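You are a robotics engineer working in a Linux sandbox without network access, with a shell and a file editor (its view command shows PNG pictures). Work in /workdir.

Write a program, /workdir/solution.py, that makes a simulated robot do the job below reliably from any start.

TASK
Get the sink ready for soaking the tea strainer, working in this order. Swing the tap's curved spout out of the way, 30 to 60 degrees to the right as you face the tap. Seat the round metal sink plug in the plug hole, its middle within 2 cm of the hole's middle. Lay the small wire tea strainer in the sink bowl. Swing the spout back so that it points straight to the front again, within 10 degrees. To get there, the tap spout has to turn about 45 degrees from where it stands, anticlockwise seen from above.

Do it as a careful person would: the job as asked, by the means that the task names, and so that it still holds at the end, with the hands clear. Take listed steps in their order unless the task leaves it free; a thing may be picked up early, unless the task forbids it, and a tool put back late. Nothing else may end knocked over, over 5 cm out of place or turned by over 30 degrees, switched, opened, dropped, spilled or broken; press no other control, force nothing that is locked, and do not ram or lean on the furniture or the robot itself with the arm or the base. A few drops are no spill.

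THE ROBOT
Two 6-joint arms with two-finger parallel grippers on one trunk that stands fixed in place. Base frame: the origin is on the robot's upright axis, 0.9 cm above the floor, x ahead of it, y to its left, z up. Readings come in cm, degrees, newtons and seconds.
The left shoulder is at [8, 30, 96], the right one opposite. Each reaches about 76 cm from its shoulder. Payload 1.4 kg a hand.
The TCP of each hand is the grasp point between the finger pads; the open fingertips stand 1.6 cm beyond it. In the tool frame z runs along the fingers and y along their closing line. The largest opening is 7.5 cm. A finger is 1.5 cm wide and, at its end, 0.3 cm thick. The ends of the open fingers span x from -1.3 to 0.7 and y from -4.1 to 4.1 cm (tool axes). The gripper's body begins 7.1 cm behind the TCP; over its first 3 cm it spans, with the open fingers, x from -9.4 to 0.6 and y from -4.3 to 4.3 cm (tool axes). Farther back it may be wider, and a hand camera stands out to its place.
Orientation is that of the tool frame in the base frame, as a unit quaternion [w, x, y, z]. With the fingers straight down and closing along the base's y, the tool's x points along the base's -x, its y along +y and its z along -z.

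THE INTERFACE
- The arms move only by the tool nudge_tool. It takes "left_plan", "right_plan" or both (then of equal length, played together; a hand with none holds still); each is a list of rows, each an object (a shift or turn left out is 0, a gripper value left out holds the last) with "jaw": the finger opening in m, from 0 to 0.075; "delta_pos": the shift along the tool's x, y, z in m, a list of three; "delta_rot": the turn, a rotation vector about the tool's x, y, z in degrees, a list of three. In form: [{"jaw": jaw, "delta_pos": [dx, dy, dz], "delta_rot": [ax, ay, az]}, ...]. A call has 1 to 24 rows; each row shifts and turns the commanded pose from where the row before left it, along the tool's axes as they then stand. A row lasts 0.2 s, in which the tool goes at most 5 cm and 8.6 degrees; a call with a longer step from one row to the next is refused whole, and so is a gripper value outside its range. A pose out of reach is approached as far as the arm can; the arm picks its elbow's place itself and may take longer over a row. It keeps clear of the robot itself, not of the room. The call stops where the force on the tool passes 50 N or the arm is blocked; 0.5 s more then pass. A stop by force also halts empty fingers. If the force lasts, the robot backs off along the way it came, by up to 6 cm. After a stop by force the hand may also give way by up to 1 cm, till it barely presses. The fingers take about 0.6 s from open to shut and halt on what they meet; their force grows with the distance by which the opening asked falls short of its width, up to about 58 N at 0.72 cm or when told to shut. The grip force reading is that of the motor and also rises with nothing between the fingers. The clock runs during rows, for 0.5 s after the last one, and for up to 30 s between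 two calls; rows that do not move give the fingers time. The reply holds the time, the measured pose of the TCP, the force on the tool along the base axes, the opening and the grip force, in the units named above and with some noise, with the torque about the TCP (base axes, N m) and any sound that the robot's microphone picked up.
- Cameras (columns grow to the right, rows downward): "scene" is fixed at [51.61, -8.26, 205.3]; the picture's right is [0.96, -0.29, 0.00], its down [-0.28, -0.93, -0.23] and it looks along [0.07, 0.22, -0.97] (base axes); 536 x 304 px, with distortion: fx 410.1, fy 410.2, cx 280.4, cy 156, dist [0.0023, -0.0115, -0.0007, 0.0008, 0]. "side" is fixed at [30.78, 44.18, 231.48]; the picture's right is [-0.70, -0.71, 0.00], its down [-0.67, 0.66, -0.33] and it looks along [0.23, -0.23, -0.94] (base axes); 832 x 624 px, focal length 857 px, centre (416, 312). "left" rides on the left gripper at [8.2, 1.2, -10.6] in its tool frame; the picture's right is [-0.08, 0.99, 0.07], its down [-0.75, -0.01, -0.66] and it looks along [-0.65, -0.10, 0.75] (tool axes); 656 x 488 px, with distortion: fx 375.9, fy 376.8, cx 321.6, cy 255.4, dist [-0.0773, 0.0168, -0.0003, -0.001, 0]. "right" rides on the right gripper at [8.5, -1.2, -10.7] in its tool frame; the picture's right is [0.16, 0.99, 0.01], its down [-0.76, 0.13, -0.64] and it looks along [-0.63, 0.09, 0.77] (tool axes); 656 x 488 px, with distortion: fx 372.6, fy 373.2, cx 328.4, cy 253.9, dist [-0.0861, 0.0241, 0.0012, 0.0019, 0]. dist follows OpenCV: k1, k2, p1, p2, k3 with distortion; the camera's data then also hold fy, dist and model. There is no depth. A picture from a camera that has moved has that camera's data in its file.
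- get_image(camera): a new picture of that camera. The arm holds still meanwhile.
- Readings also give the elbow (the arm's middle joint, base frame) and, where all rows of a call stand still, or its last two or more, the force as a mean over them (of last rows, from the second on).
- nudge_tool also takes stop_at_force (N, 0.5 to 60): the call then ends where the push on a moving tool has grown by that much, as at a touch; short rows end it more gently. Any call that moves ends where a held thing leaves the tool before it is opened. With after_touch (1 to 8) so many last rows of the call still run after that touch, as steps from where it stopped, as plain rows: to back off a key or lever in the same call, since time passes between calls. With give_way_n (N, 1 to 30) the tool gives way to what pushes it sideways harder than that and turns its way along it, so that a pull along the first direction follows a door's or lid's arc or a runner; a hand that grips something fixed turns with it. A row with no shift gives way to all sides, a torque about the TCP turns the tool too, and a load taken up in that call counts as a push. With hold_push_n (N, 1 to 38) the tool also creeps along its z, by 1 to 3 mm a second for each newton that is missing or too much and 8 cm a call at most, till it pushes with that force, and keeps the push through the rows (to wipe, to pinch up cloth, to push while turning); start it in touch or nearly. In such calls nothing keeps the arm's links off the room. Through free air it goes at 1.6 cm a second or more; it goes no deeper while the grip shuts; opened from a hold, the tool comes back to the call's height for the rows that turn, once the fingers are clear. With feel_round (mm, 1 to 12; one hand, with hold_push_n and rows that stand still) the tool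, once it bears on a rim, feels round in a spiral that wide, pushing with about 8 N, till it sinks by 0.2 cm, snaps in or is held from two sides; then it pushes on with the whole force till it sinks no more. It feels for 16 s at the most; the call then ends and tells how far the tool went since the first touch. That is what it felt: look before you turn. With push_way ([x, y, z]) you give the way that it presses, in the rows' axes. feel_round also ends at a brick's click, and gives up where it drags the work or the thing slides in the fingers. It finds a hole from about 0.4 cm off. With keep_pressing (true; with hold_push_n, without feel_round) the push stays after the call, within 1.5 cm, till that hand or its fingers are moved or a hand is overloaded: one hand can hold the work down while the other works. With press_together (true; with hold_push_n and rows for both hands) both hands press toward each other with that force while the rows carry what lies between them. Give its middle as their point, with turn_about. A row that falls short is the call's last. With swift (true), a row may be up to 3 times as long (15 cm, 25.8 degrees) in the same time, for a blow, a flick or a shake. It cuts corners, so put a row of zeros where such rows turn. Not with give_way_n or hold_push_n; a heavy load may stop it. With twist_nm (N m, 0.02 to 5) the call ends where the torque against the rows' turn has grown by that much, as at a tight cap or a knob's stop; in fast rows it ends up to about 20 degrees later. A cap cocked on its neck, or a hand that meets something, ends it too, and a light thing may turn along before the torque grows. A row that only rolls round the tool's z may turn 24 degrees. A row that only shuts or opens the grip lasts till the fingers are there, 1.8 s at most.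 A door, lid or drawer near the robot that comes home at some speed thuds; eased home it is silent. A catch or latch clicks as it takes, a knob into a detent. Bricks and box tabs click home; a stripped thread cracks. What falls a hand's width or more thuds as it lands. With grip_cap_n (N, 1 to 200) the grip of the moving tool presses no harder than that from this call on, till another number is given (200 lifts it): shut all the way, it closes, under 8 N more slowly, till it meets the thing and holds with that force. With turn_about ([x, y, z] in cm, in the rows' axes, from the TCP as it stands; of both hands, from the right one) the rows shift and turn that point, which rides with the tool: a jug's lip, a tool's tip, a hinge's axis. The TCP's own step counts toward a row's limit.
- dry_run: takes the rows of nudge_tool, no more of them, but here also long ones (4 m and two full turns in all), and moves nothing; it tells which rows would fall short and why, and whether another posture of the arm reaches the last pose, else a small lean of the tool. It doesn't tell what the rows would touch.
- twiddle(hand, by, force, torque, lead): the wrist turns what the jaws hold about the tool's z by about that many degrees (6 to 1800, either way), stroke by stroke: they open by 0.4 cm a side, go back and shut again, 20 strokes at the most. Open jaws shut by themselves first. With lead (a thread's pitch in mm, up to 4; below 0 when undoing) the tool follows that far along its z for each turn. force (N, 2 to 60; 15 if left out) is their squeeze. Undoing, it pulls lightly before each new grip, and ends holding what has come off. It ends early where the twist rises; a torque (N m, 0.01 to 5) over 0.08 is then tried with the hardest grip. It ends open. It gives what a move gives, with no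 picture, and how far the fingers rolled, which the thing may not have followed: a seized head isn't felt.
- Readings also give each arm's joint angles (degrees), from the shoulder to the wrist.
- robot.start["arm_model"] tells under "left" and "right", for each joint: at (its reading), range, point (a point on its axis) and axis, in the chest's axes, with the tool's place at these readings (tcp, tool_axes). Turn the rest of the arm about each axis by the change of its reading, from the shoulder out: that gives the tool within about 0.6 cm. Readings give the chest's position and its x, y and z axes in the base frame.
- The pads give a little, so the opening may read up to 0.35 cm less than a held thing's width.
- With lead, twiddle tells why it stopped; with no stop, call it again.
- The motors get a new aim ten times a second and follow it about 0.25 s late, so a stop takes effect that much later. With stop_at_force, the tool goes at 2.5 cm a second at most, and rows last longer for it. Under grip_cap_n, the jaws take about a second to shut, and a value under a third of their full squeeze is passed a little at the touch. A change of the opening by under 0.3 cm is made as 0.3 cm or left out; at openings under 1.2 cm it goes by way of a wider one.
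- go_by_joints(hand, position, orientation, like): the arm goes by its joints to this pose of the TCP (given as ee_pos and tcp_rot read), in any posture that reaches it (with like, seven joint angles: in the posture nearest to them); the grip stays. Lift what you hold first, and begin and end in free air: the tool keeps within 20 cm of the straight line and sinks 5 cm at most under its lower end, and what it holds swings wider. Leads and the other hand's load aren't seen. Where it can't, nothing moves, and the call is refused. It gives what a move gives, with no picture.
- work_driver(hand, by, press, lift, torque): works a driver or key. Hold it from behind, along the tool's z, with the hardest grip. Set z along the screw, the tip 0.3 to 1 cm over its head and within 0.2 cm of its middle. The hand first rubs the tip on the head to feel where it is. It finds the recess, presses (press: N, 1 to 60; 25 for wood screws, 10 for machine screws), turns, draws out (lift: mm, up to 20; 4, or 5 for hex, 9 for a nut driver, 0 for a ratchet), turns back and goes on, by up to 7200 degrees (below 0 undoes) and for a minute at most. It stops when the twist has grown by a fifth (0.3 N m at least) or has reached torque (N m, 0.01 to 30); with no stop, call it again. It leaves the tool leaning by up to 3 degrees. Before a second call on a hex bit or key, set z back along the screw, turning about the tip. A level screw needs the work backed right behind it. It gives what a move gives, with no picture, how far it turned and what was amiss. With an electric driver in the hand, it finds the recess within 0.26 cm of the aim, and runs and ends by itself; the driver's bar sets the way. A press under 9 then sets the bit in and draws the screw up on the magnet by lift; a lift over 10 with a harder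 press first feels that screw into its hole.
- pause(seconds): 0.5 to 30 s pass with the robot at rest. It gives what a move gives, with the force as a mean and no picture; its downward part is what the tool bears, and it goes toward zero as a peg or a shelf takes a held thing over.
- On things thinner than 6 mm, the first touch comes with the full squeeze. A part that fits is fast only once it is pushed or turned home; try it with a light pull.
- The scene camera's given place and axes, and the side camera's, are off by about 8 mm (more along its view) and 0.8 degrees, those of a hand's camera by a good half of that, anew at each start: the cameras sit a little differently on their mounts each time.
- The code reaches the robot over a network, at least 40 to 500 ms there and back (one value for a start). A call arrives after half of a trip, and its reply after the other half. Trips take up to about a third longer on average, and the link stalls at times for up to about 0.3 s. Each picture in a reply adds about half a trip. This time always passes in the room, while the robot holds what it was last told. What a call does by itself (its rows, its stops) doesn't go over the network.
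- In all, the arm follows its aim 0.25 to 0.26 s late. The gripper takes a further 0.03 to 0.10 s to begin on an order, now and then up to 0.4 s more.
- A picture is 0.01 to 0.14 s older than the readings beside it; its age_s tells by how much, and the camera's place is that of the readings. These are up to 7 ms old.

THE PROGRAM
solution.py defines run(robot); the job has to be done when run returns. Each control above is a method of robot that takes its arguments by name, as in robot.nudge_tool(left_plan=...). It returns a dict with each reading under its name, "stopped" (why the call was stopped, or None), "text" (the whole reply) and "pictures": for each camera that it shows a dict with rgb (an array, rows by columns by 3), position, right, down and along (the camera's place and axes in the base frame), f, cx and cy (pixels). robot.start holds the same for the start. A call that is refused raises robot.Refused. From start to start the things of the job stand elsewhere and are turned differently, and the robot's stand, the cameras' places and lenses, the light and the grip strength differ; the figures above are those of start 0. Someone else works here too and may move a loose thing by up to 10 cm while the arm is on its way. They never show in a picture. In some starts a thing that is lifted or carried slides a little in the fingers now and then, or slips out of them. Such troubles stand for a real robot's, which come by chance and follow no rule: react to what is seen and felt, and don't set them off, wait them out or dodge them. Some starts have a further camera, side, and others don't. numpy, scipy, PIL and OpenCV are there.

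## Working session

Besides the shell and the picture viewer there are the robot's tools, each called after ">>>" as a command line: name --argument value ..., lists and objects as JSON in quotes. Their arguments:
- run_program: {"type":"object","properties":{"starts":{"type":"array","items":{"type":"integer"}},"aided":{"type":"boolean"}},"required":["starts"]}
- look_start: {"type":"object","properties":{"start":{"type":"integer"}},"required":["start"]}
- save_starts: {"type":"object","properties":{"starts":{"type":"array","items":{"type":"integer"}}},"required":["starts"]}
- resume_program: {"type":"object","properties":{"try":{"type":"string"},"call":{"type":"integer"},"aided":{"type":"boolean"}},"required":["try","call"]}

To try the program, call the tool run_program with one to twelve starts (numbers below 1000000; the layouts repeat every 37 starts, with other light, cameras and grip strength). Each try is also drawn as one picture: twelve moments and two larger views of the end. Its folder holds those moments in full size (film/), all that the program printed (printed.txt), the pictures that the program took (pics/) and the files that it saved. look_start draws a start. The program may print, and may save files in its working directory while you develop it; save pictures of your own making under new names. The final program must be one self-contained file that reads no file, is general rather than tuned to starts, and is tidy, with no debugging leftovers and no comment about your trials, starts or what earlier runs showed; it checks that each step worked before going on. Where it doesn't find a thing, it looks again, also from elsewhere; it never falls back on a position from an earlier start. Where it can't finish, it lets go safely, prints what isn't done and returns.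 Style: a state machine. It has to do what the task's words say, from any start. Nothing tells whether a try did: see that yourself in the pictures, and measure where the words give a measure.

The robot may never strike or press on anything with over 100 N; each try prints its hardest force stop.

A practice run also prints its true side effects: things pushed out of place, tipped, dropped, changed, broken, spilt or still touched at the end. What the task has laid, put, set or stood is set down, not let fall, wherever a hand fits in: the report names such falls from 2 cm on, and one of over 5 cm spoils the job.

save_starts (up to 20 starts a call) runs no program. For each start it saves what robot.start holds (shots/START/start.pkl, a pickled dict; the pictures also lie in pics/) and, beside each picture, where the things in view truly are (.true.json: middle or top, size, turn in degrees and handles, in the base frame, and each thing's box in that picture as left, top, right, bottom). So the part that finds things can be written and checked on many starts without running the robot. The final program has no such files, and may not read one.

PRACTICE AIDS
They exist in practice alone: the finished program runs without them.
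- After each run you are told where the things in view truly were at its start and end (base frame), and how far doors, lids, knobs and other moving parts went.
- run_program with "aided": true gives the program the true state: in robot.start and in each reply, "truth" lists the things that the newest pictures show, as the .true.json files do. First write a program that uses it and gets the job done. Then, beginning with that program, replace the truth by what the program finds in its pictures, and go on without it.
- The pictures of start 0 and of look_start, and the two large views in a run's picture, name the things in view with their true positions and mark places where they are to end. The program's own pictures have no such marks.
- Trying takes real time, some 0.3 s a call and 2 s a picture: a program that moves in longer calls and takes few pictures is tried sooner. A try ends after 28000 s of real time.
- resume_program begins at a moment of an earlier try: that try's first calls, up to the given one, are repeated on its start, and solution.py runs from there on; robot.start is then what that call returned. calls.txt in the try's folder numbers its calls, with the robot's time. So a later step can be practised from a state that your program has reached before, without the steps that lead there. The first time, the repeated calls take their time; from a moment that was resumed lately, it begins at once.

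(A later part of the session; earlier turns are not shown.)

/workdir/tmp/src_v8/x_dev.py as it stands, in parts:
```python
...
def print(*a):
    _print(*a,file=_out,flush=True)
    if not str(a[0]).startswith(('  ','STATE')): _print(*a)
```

>>> run_program --starts '[3049,3050,3051,3052,3053,3054,3055,3056,3057,3058,3059,3060]'

```text
start 3049: the program ran to its end; ended at 316 s after 107 calls; force stops 0; side effects: none; picture: runs/057_start3049/film.png
truly, at the start (base frame, cm): tap spout middle [79.8, 20.5, 118.5], turned to 0.0 degrees (shut 0.0, open 60.0); plug middle [52.2, 36.5, 75.7], turned -114.0 degrees; kitchen sink plug hole top [67.1, 20.1, 74.3], turned -88.0 degrees; tea strainer middle [64.4, -23.1, 93.7], turned 23.0 degrees; sink bowl inside top [64.1, 20.0, 74.3], turned -88.0 degrees; sponge middle [45.9, -30.1, 92.9]; dish brush middle [56.8, -39.3, 93.3], turned 22.0 degrees; dish cloth middle [56.4, -68.2, 91.4], its own corners [[39.4, -54.0, 91.4], [42.2, -84.2, 91.4], [72.5, -81.9, 91.4], [69.7, -51.8, 91.4]], 100% lying open
truly, at the end (base frame, cm): tap spout middle [79.8, 20.2, 118.5], turned to 2.3 degrees (shut 0.0, open 60.0); plug middle [67.5, 19.7, 75.7], turned 97.0 degrees; kitchen sink plug hole top [67.1, 20.1, 74.3], turned -88.0 degrees; tea strainer middle [55.6, 16.0, 76.7], turned -78.0 degrees; sink bowl inside top [64.1, 20.0, 74.3], turned -88.0 degrees; sponge middle [45.9, -30.1, 92.9]
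truly, parts that move: tap spout turns from 0 (shut) to 60 (open) degrees: 0 at the start, 0 to 44.1 on the way, 2.3 at the end; tap lever turns from 0 (shut) to 40 (open) degrees: 0 at the start, 0 to 0 on the way, 0 at the end; left sink unit sink cupboard door turns from 0 (shut) to 94 (open) degrees: 0 at the start, 0 to 0 on the way, 0 at the end
Done.

start 3050: the program ran to its end; ended at 332 s after 106 calls; force stops 0; side effects: none; picture: runs/057_start3050/film.png
truly, at the start (base frame, cm): tap spout middle [80.5, 21.7, 118.7], turned to 0.0 degrees (shut 0.0, open 60.0); plug middle [62.3, 27.3, 75.8], turned 172.0 degrees; kitchen sink plug hole top [67.8, 22.2, 74.4], turned -92.0 degrees; tea strainer middle [61.5, -21.2, 93.8], turned 150.0 degrees; sink bowl inside top [64.8, 22.3, 74.4], turned -92.0 degrees; sponge middle [49.5, -25.2, 93.1]; dish cloth middle [51.2, -65.3, 91.5], its own corners [[35.1, -49.9, 91.5], [35.9, -80.2, 91.6], [66.3, -80.0, 91.5], [65.5, -49.8, 91.5]], 100% lying open; dish brush middle [57.0, -36.7, 93.4], turned 32.0 degrees; top sink unit drawer middle [55.1, -55.4, 79.1], slid to 0.0 (shut 0.0, open 47.5)
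truly, at the end (base frame, cm): tap spout middle [80.5, 21.0, 118.7], turned to 5.1 degrees (shut 0.0, open 60.0); plug middle [67.9, 22.1, 75.8], turned 122.0 degrees; kitchen sink plug hole top [67.8, 22.2, 74.4], turned -92.0 degrees; tea strainer middle [56.4, 16.2, 76.8], turned -93.0 degrees; sink bowl inside top [64.8, 22.3, 74.4], turned -92.0 degrees; sponge middle [49.5, -25.2, 93.1]; dish brush middle [57.0, -36.7, 93.4], turned 32.0 degrees
truly, parts that move: tap spout turns from 0 (shut) to 60 (open) degrees: 0 at the start, -0.8 to 44.8 on the way, 5.1 at the end; top sink unit drawer slides from 0 (shut) to 475 (open) mm: 0 at the start, 0 to 0 on the way, 0 at the end; tap lever turns from 0 (shut) to 40 (open) degrees: 0 at the start, 0 to 0 on the way, 0 at the end; left sink unit sink cupboard door turns from 0 (shut) to 94 (open) degrees: 0 at the start, 0 to 0 on the way, 0 at the end; right sink unit sink cupboard door turns from 0 (shut) to 94 (open) degrees: 0 at the start, 0 to 0 on the way, 0 at the end
Done.

start 3051: the program ran to its end; ended at 274 s after 91 calls; force stops 0; side effects: none; picture: runs/057_start3051/film.png
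truly, at the start (base frame, cm): tap spout middle [76.7, 19.6, 118.3], turned to 0.0 degrees (shut 0.0, open 60.0); plug middle [64.9, 37.6, 75.4], turned -47.0 degrees; kitchen sink plug hole top [64.0, 19.7, 74.1], turned -90.0 degrees; tea strainer middle [60.9, -19.0, 93.5], turned -28.0 degrees; sink bowl inside top [61.0, 19.7, 74.1], turned -90.0 degrees; sponge middle [37.3, -29.8, 92.7]; dish brush middle [53.0, -44.5, 93.1], turned -18.0 degrees; dish cloth middle [50.3, -68.3, 91.2], its own corners [[33.8, -53.5, 91.2], [35.5, -83.7, 91.2], [65.9, -82.5, 91.2], [64.1, -52.3, 91.2]], 100% lying open; tap lever middle [84.5, 13.6, 98.3], turned to 0.0 degrees (shut 0.0, open 40.0); top sink unit drawer middle [53.9, -58.3, 78.8], slid to 0.0 (shut 0.0, open 47.5)
truly, at the end (base frame, cm): tap spout middle [76.7, 19.2, 118.3], turned to 3.1 degrees (shut 0.0, open 60.0); plug middle [64.4, 19.5, 75.4], turned -129.0 degrees; kitchen sink plug hole top [64.0, 19.7, 74.1], turned -90.0 degrees; tea strainer middle [63.0, 8.2, 76.5], turned 19.0 degrees; sink bowl inside top [61.0, 19.7, 74.1], turned -90.0 degrees; sponge middle [37.3, -29.8, 92.7]; dish brush middle [53.0, -44.5, 93.1], turned -18.0 degrees
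truly, parts that move: tap spout turns from 0 (shut) to 60 (open) degrees: 0 at the start, 0 to 45.2 on the way, 3.1 at the end; tap lever turns from 0 (shut) to 40 (open) degrees: 0 at the start, 0 to 0 on the way, 0 at the end; top sink unit drawer slides from 0 (shut) to 475 (open) mm: 0 at the start, 0 to 0 on the way, 0 at the end; left sink unit sink cupboard door turns from 0 (shut) to 94 (open) degrees: 0 at the start, 0 to 0 on the way, 0 at the end
Done.

start 3052: the program ran to its end; ended at 309 s after 103 calls; force stops 0; side effects: none; picture: runs/057_start3052/film.png
truly, at the start (base frame, cm): tap spout middle [81.5, 15.5, 117.4], turned to 0.0 degrees (shut 0.0, open 60.0); plug middle [64.1, 29.1, 74.5], turned -45.0 degrees; kitchen sink plug hole top [68.9, 16.8, 73.2], turned -96.0 degrees; tea strainer middle [61.9, -24.3, 92.5], turned -22.0 degrees; sink bowl inside top [65.9, 17.1, 73.2], turned -96.0 degrees; sponge middle [49.4, -30.0, 91.8]; dish brush middle [54.0, -44.8, 92.1], turned -23.0 degrees; dish cloth middle [46.4, -69.3, 90.2], its own corners [[31.4, -53.0, 90.2], [30.1, -83.2, 90.3], [60.5, -85.1, 90.2], [61.8, -54.8, 90.2]], 100% lying open; top sink unit drawer middle [50.9, -59.8, 77.8], slid to 0.0 (shut 0.0, open 47.5)
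truly, at the end (base frame, cm): tap spout middle [81.5, 15.2, 117.4], turned to 2.0 degrees (shut 0.0, open 60.0); plug middle [68.9, 16.6, 74.6], turned -110.0 degrees; kitchen sink plug hole top [68.9, 16.8, 73.2], turned -96.0 degrees; tea strainer middle [57.8, 14.5, 75.5], turned -77.0 degrees; sink bowl inside top [65.9, 17.1, 73.2], turned -96.0 degrees; sponge middle [49.4, -30.0, 91.8]; dish brush middle [54.0, -44.8, 92.1], turned -23.0 degrees
truly, parts that move: tap spout turns from 0 (shut) to 60 (open) degrees: 0 at the start, 0 to 43.5 on the way, 2 at the end; top sink unit drawer slides from 0 (shut) to 475 (open) mm: 0 at the start, 0 to 0 on the way, 0 at the end; tap lever turns from 0 (shut) to 40 (open) degrees: 0 at the start, 0 to 0 on the way, 0 at the end; left sink unit sink cupboard door turns from 0 (shut) to 94 (open) degrees: 0 at the start, 0 to 0 on the way, 0 at the end; right sink unit sink cupboard door turns from 0 (shut) to 94 (open) degrees: 0 at the start, 0 to 0 on the way, 0 at the end
Done.

start 3053: the program ran to its end; ended at 274 s after 88 calls; force stops 0; side effects: none; picture: runs/057_start3053/film.png
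truly, at the start (base frame, cm): tap spout middle [58.4, 72.8, 118.8], turned to 0.0 degrees (shut 0.0, open 60.0); plug middle [40.7, 63.3, 75.9], turned -155.0 degrees; kitchen sink plug hole top [48.5, 64.8, 74.6], turned -51.0 degrees; tea strainer middle [72.0, 31.8, 93.9], turned -53.0 degrees; sink bowl inside top [46.2, 62.9, 74.6], turned -51.0 degrees
truly, at the end (base frame, cm): tap spout middle [58.6, 72.6, 118.8], turned to 2.3 degrees (shut 0.0, open 60.0); plug middle [48.6, 65.0, 76.1], turned 62.0 degrees; kitchen sink plug hole top [48.5, 64.8, 74.6], turned -51.0 degrees; tea strainer middle [34.4, 75.9, 76.9], turned 15.0 degrees; sink bowl inside top [46.2, 62.9, 74.6], turned -51.0 degrees
truly, parts that move: tap spout turns from 0 (shut) to 60 (open) degrees: 0 at the start, 0 to 44.6 on the way, 2.3 at the end; tap lever turns from 0 (shut) to 40 (open) degrees: 0 at the start, 0 to 0 on the way, 0 at the end; left sink unit sink cupboard door turns from 0 (shut) to 94 (open) degrees: 0 at the start, 0 to 0 on the way, 0 at the end; top sink unit drawer slides from 0 (shut) to 475 (open) mm: 0 at the start, 0 to 0 on the way, 0 at the end; second sink unit drawer slides from 0 (shut) to 475 (open) mm: 0 at the start, 0 to 0 on the way, 0 at the end
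Done.

start 3054: the program ran to its end; ended at 228 s after 83 calls; force stops 0; side effects: none; picture: runs/057_start3054/film.png
truly, at the start (base frame, cm): tap spout middle [74.6, 52.2, 118.8], turned to 0.0 degrees (shut 0.0, open 60.0); plug middle [63.4, 48.0, 76.0], turned -156.0 degrees; kitchen sink plug hole top [61.9, 51.3, 74.6], turned -86.0 degrees; tea strainer middle [62.6, 15.3, 94.0], turned 132.0 degrees; sink bowl inside top [58.9, 51.0, 74.6], turned -86.0 degrees; sponge middle [43.5, 6.9, 93.2]; dish cloth middle [55.3, -37.5, 91.7], its own corners [[37.6, -24.1, 91.7], [41.7, -54.0, 91.7], [71.9, -50.4, 91.7], [67.8, -20.5, 91.7]], 100% lying open
truly, at the end (base frame, cm): tap spout middle [74.6, 52.0, 118.8], turned to 1.3 degrees (shut 0.0, open 60.0); plug middle [61.8, 51.2, 76.0], turned -157.0 degrees; kitchen sink plug hole top [61.9, 51.3, 74.6], turned -86.0 degrees; tea strainer middle [62.6, 41.6, 77.0], turned -175.0 degrees; sink bowl inside top [58.9, 51.0, 74.6], turned -86.0 degrees; sponge middle [43.5, 6.9, 93.2]; dish cloth middle [55.3, -37.5, 91.7], its own corners [[37.6, -24.1, 91.7], [41.7, -54.0, 91.7], [71.9, -50.4, 91.7], [67.8, -20.5, 91.7]], 100% lying open
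truly, parts that move: tap spout turns from 0 (shut) to 60 (open) degrees: 0 at the start, -0.4 to 43.8 on the way, 1.3 at the end; tap lever turns from 0 (shut) to 40 (open) degrees: 0 at the start, 0 to 0 on the way, 0 at the end; top sink unit drawer slides from 0 (shut) to 475 (open) mm: 0 at the start, 0 to 0 on the way, 0 at the end
Done.

start 3055: the program ran to its end; ended at 258 s after 88 calls; force stops 0; side effects: none; picture: runs/057_start3055/film.png
truly, at the start (base frame, cm): tap spout middle [77.1, 13.6, 118.2], turned to 0.0 degrees (shut 0.0, open 60.0); plug middle [62.6, 12.6, 75.3], turned -91.0 degrees; kitchen sink plug hole top [64.4, 13.8, 74.0], turned -91.0 degrees; tea strainer middle [55.3, -19.0, 93.3], turned -154.0 degrees; sink bowl inside top [61.4, 13.9, 74.0], turned -91.0 degrees; sponge middle [40.2, -34.8, 92.6]; dish brush middle [56.2, -44.9, 92.9], turned 12.0 degrees; dish cloth middle [49.1, -73.8, 91.0], its own corners [[32.8, -58.7, 91.1], [34.0, -89.0, 91.1], [64.4, -88.3, 91.1], [63.2, -58.1, 91.1]], 100% lying open; top sink unit drawer middle [52.8, -63.9, 78.6], slid to 0.0 (shut 0.0, open 47.5)
truly, at the end (base frame, cm): tap spout middle [77.1, 13.3, 118.2], turned to 2.0 degrees (shut 0.0, open 60.0); plug middle [64.6, 13.9, 75.3], turned -85.0 degrees; kitchen sink plug hole top [64.4, 13.8, 74.0], turned -91.0 degrees; tea strainer middle [53.2, 11.0, 76.3], turned -112.0 degrees; sink bowl inside top [61.4, 13.9, 74.0], turned -91.0 degrees; sponge middle [40.2, -34.8, 92.6]
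truly, parts that move: tap spout turns from 0 (shut) to 60 (open) degrees: 0 at the start, -0.1 to 45.5 on the way, 2 at the end; top sink unit drawer slides from 0 (shut) to 475 (open) mm: 0 at the start, 0 to 0 on the way, 0 at the end; tap lever turns from 0 (shut) to 40 (open) degrees: 0 at the start, 0 to 0 on the way, 0 at the end; right sink unit sink cupboard door turns from 0 (shut) to 94 (open) degrees: 0 at the start, 0 to 0 on the way, 0 at the end; left sink unit sink cupboard door turns from 0 (shut) to 94 (open) degrees: 0 at the start, 0 to 0 on the way, 0 at the end
Done.

start 3056: the program ran to its end; ended at 318 s after 96 calls; force stops 0; side effects: none; picture: runs/057_start3056/film.png
truly, at the start (base frame, cm): tap spout middle [76.6, 24.2, 117.6], turned to 0.0 degrees (shut 0.0, open 60.0); plug middle [52.0, 16.6, 74.7], turned -38.0 degrees; kitchen sink plug hole top [64.0, 23.3, 73.4], turned -86.0 degrees; tea strainer middle [65.1, -11.7, 92.7], turned 175.0 degrees; sink bowl inside top [61.0, 23.1, 73.4], turned -86.0 degrees; sponge middle [42.5, -23.3, 92.0]; dish brush middle [60.1, -33.5, 92.3], turned 53.0 degrees; top sink unit drawer middle [59.9, -55.2, 78.0], slid to 0.0 (shut 0.0, open 47.5); tap lever middle [84.9, 18.9, 97.5], turned to 0.0 degrees (shut 0.0, open 40.0); dish cloth middle [57.2, -65.5, 90.4], its own corners [[39.5, -52.0, 90.4], [43.6, -82.0, 90.5], [73.8, -78.4, 90.4], [69.7, -48.5, 90.4]], 100% lying open; second sink unit drawer middle [59.9, -55.2, 63.5], slid to 0.0 (shut 0.0, open 47.5)
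truly, at the end (base frame, cm): tap spout middle [76.7, 24.1, 117.6], turned to 1.0 degrees (shut 0.0, open 60.0); plug middle [64.2, 23.4, 74.7], turned 58.0 degrees; kitchen sink plug hole top [64.0, 23.3, 73.4], turned -86.0 degrees; tea strainer middle [54.4, 13.8, 75.7], turned 112.0 degrees; sink bowl inside top [61.0, 23.1, 73.4], turned -86.0 degrees; sponge middle [42.5, -23.3, 92.0]; dish brush middle [60.1, -33.5, 92.3], turned 53.0 degrees
truly, parts that move: tap spout turns from 0 (shut) to 60 (open) degrees: 0 at the start, -0.9 to 45.7 on the way, 1 at the end; top sink unit drawer slides from 0 (shut) to 475 (open) mm: 0 at the start, 0 to 0 on the way, 0 at the end; tap lever turns from 0 (shut) to 40 (open) degrees: 0 at the start, 0 to 0 on the way, 0 at the end; second sink unit drawer slides from 0 (shut) to 475 (open) mm: 0 at the start, 0 to 0 on the way, 0 at the end; right sink unit sink cupboard door turns from 0 (shut) to 94 (open) degrees: 0 at the start, 0 to 0 on the way, 0 at the end
Setback in take_strainer: the strainer does not show where it was
Done.

start 3057: the program ran to its end; ended at 262 s after 86 calls; force stops 0; side effects: none; picture: runs/057_start3057/film.png
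truly, at the start (base frame, cm): tap spout middle [58.1, 73.2, 118.8], turned to 0.0 degrees (shut 0.0, open 60.0); plug middle [45.3, 65.6, 75.9], turned -93.0 degrees; kitchen sink plug hole top [48.2, 65.3, 74.5], turned -51.0 degrees; tea strainer middle [73.3, 35.4, 93.9], turned -8.0 degrees; sink bowl inside top [45.8, 63.4, 74.5], turned -51.0 degrees
truly, at the end (base frame, cm): tap spout middle [58.2, 73.1, 118.8], turned to 1.3 degrees (shut 0.0, open 60.0); plug middle [47.7, 65.8, 75.9], turned 119.0 degrees; kitchen sink plug hole top [48.2, 65.3, 74.5], turned -51.0 degrees; tea strainer middle [54.4, 56.3, 76.9], turned -2.0 degrees; sink bowl inside top [45.8, 63.4, 74.5], turned -51.0 degrees
truly, parts that move: tap spout turns from 0 (shut) to 60 (open) degrees: 0 at the start, 0 to 45 on the way, 1.3 at the end; tap lever turns from 0 (shut) to 40 (open) degrees: 0 at the start, 0 to 0 on the way, 0 at the end; top sink unit drawer slides from 0 (shut) to 475 (open) mm: 0 at the start, 0 to 0 on the way, 0 at the end; right sink unit sink cupboard door turns from 0 (shut) to 94 (open) degrees: 0 at the start, 0 to 0 on the way, 0 at the end
Done.

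start 3058: the program ran to its end; ended at 216 s after 79 calls; force stops 0; side effects: none; picture: runs/057_start3058/film.png
truly, at the start (base frame, cm): tap spout middle [75.2, -60.5, 118.1], turned to 0.0 degrees (shut 0.0, open 60.0); plug middle [59.8, -61.1, 75.2], turned 9.0 degrees; kitchen sink plug hole top [67.3, -50.5, 73.8], turned -142.0 degrees; tea strainer middle [41.1, -74.5, 93.2], turned 129.0 degrees; sink bowl inside top [65.4, -48.2, 73.8], turned -142.0 degrees; sponge middle [20.0, -59.9, 92.5]
truly, at the end (base frame, cm): tap spout middle [75.1, -60.6, 118.1], turned to 1.3 degrees (shut 0.0, open 60.0); plug middle [67.5, -50.5, 75.2], turned 50.0 degrees; kitchen sink plug hole top [67.3, -50.5, 73.8], turned -142.0 degrees; tea strainer middle [57.6, -54.7, 76.2], turned 149.0 degrees; sink bowl inside top [65.4, -48.2, 73.8], turned -142.0 degrees; sponge middle [20.0, -59.9, 92.5]
truly, parts that move: tap spout turns from 0 (shut) to 60 (open) degrees: 0 at the start, 0 to 44.3 on the way, 1.3 at the end; tap lever turns from 0 (shut) to 40 (open) degrees: 0 at the start, 0 to 0 on the way, 0 at the end; right sink unit sink cupboard door turns from 0 (shut) to 94 (open) degrees: 0 at the start, 0 to 0 on the way, 0 at the end
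Done.

start 3059: the program ran to its end; ended at 351 s after 123 calls; force stops 0; side effects: none; picture: runs/057_start3059/film.png
truly, at the start (base frame, cm): tap spout middle [77.0, 28.7, 119.2], turned to 0.0 degrees (shut 0.0, open 60.0); plug middle [62.5, 42.9, 76.3], turned 31.0 degrees; kitchen sink plug hole top [64.3, 28.1, 75.0], turned -87.0 degrees; tea strainer middle [67.3, -15.3, 94.3], turned -45.0 degrees; sink bowl inside top [61.3, 28.0, 75.0], turned -87.0 degrees; dish cloth middle [55.1, -60.4, 92.0], its own corners [[37.8, -46.5, 92.0], [41.1, -76.6, 92.1], [71.4, -73.8, 92.0], [68.1, -43.8, 92.0]], 100% lying open; sponge middle [50.1, -18.7, 93.6]; top sink unit drawer middle [58.1, -50.3, 79.6], slid to 0.0 (shut 0.0, open 47.5); dish brush middle [62.4, -33.6, 93.9], turned 19.0 degrees
truly, at the end (base frame, cm): tap spout middle [77.0, 28.1, 119.2], turned to 4.4 degrees (shut 0.0, open 60.0); plug middle [64.4, 28.1, 76.3], turned -128.0 degrees; kitchen sink plug hole top [64.3, 28.1, 75.0], turned -87.0 degrees; tea strainer middle [52.6, 29.6, 77.3], turned 82.0 degrees; sink bowl inside top [61.3, 28.0, 75.0], turned -87.0 degrees; sponge middle [50.1, -18.7, 93.6]
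truly, parts that move: tap spout turns from 0 (shut) to 60 (open) degrees: 0 at the start, -0.6 to 45.5 on the way, 4.4 at the end; top sink unit drawer slides from 0 (shut) to 475 (open) mm: 0 at the start, 0 to 0 on the way, 0 at the end; tap lever turns from 0 (shut) to 40 (open) degrees: 0 at the start, 0 to 0 on the way, 0 at the end; left sink unit sink cupboard door turns from 0 (shut) to 94 (open) degrees: 0 at the start, 0 to 0 on the way, 0 at the end; second sink unit drawer slides from 0 (shut) to 475 (open) mm: 0 at the start, 0 to 0 on the way, 0 at the end; right sink unit sink cupboard door turns from 0 (shut) to 94 (open) degrees: 0 at the start, 0 to 0 on the way, 0 at the end
Setback in take_plug: the plug does not show where it was
Setback in take_strainer: the strainer does not show where it was
Done.

start 3060: the program ran to its end; ended at 270 s after 89 calls; force stops 0; side effects: none; picture: runs/057_start3060/film.png
truly, at the start (base frame, cm): tap spout middle [76.0, 18.1, 118.3], turned to 0.0 degrees (shut 0.0, open 60.0); plug middle [57.5, 35.4, 75.4], turned -161.0 degrees; kitchen sink plug hole top [63.3, 17.9, 74.1], turned -89.0 degrees; tea strainer middle [57.3, -15.8, 93.4], turned -40.0 degrees; sink bowl inside top [60.3, 17.8, 74.1], turned -89.0 degrees; sponge middle [43.4, -26.5, 92.7]; dish brush middle [53.8, -47.8, 93.0], turned -11.0 degrees; dish cloth middle [51.1, -70.3, 91.1], its own corners [[34.3, -55.8, 91.2], [36.6, -86.0, 91.2], [67.0, -84.2, 91.2], [64.7, -54.1, 91.2]], 100% lying open; top sink unit drawer middle [54.5, -60.3, 78.7], slid to 0.0 (shut 0.0, open 47.5)
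truly, at the end (base frame, cm): tap spout middle [76.0, 17.7, 118.3], turned to 2.4 degrees (shut 0.0, open 60.0); plug middle [62.8, 18.1, 75.4], turned 55.0 degrees; kitchen sink plug hole top [63.3, 17.9, 74.1], turned -89.0 degrees; tea strainer middle [51.1, 11.4, 76.4], turned 62.0 degrees; sink bowl inside top [60.3, 17.8, 74.1], turned -89.0 degrees; sponge middle [43.4, -26.5, 92.7]
truly, parts that move: tap spout turns from 0 (shut) to 60 (open) degrees: 0 at the start, -0.1 to 46.1 on the way, 2.4 at the end; top sink unit drawer slides from 0 (shut) to 475 (open) mm: 0 at the start, 0 to 0 on the way, 0 at the end; tap lever turns from 0 (shut) to 40 (open) degrees: 0 at the start, 0 to 0 on the way, 0 at the end; left sink unit sink cupboard door turns from 0 (shut) to 94 (open) degrees: 0 at the start, 0 to 0 on the way, 0 at the end; right sink unit sink cupboard door turns from 0 (shut) to 94 (open) degrees: 0 at the start, 0 to 0 on the way, 0 at the end
Done.
```

```bash
cd /workdir; cmp solution.py tmp/clean_057.py && ls runs/057_start3059; head -c 600 runs/057_start3059/calls.txt; grep -il "leant\|thud" runs/057_*/*.txt
```

```text
calls.txt
film
film.png
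pics
printed.txt
solution.py
1 0.3 s get_image
2 0.5 s get_image
3 6.8 s nudge_tool
4 6.9 s get_image
5 9.2 s nudge_tool
6 9.3 s get_image
7 14.0 s nudge_tool
8 16.7 s nudge_tool
9 19.5 s nudge_tool
10 24.5 s nudge_tool
11 30.0 s nudge_tool
12 31.6 s nudge_tool
13 33.5 s nudge_tool
14 36.7 s nudge_tool
15 39.8 s nudge_tool
16 40.0 s get_image
17 43.7 s nudge_tool
18 43.8 s get_image
19 49.4 s nudge_tool
20 49.6 s get_image
21 56.4 s nudge_tool
22 59.6 s nudge_tool
23 59.8 s get_image
24 66.1 s nudge_tool
25 69.3 s nudge_tool
26 69.4 s get_image
27 76.5 s nudge_tool
28 81.3 s nudge_tool
29 81.5 s get_image
30 84.8 s nudge_
```

View /workdir/runs/057_start3059/film.png

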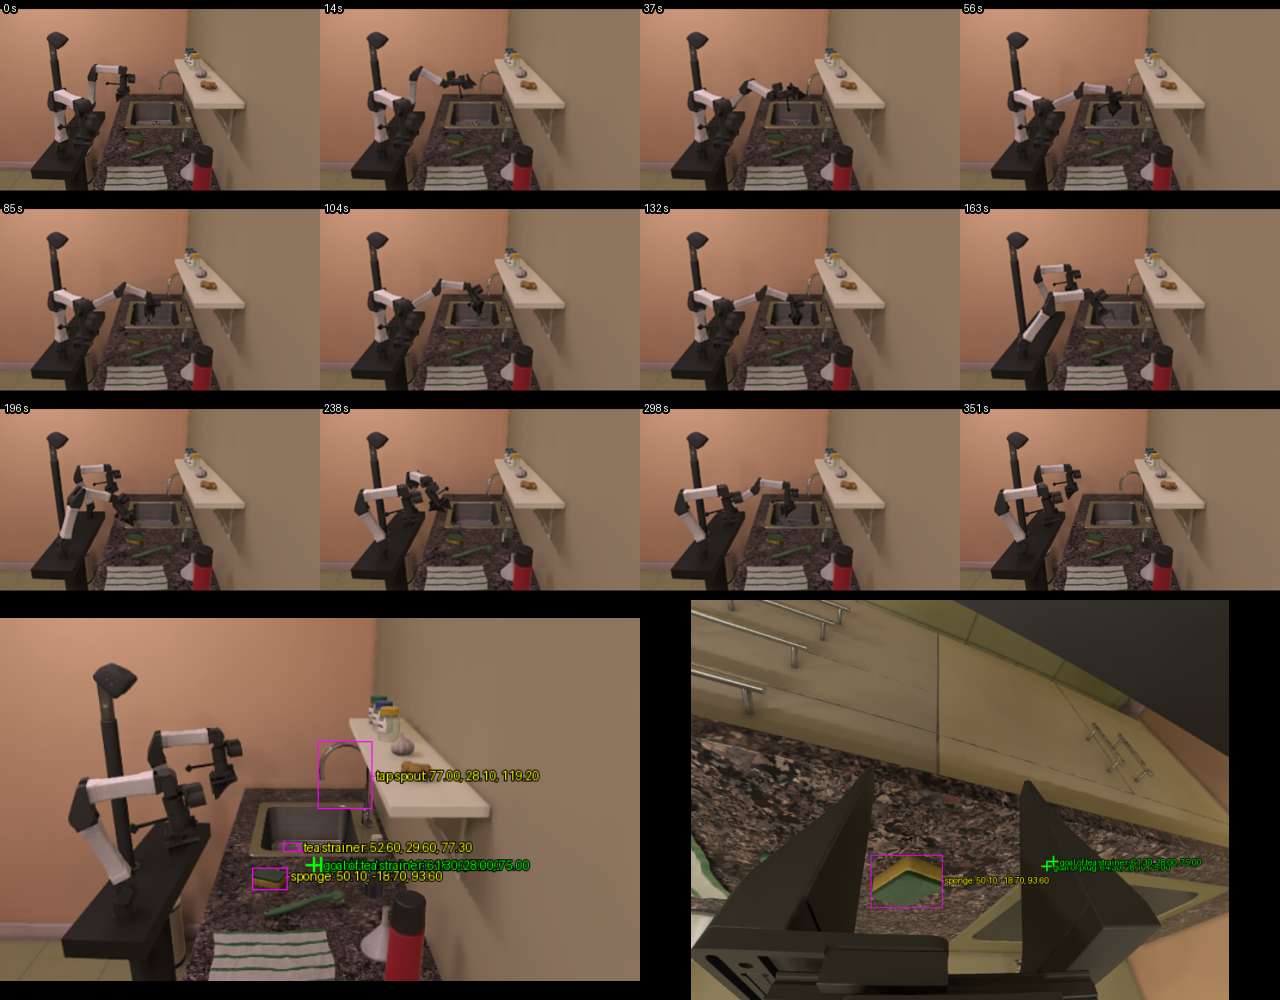

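```bash
cd /workdir && python - <<'E'
import glob,cv2,numpy as np
p=sorted(glob.glob('runs/057_start3059/pics/*.png'))[-4:]
print(p)
cv2.imwrite('tmp/end3059.png',np.hstack([cv2.resize(cv2.imread(f),None,fx=.6,fy=.6,interpolation=cv2.INTER_AREA) for f in (p[0],p[1],p[3])]))
E
```

```text
['runs/057_start3059/pics/139_left.png', 'runs/057_start3059/pics/141_left.png', 'runs/057_start3059/pics/143_left.png', 'runs/057_start3059/pics/156_left.png']
```

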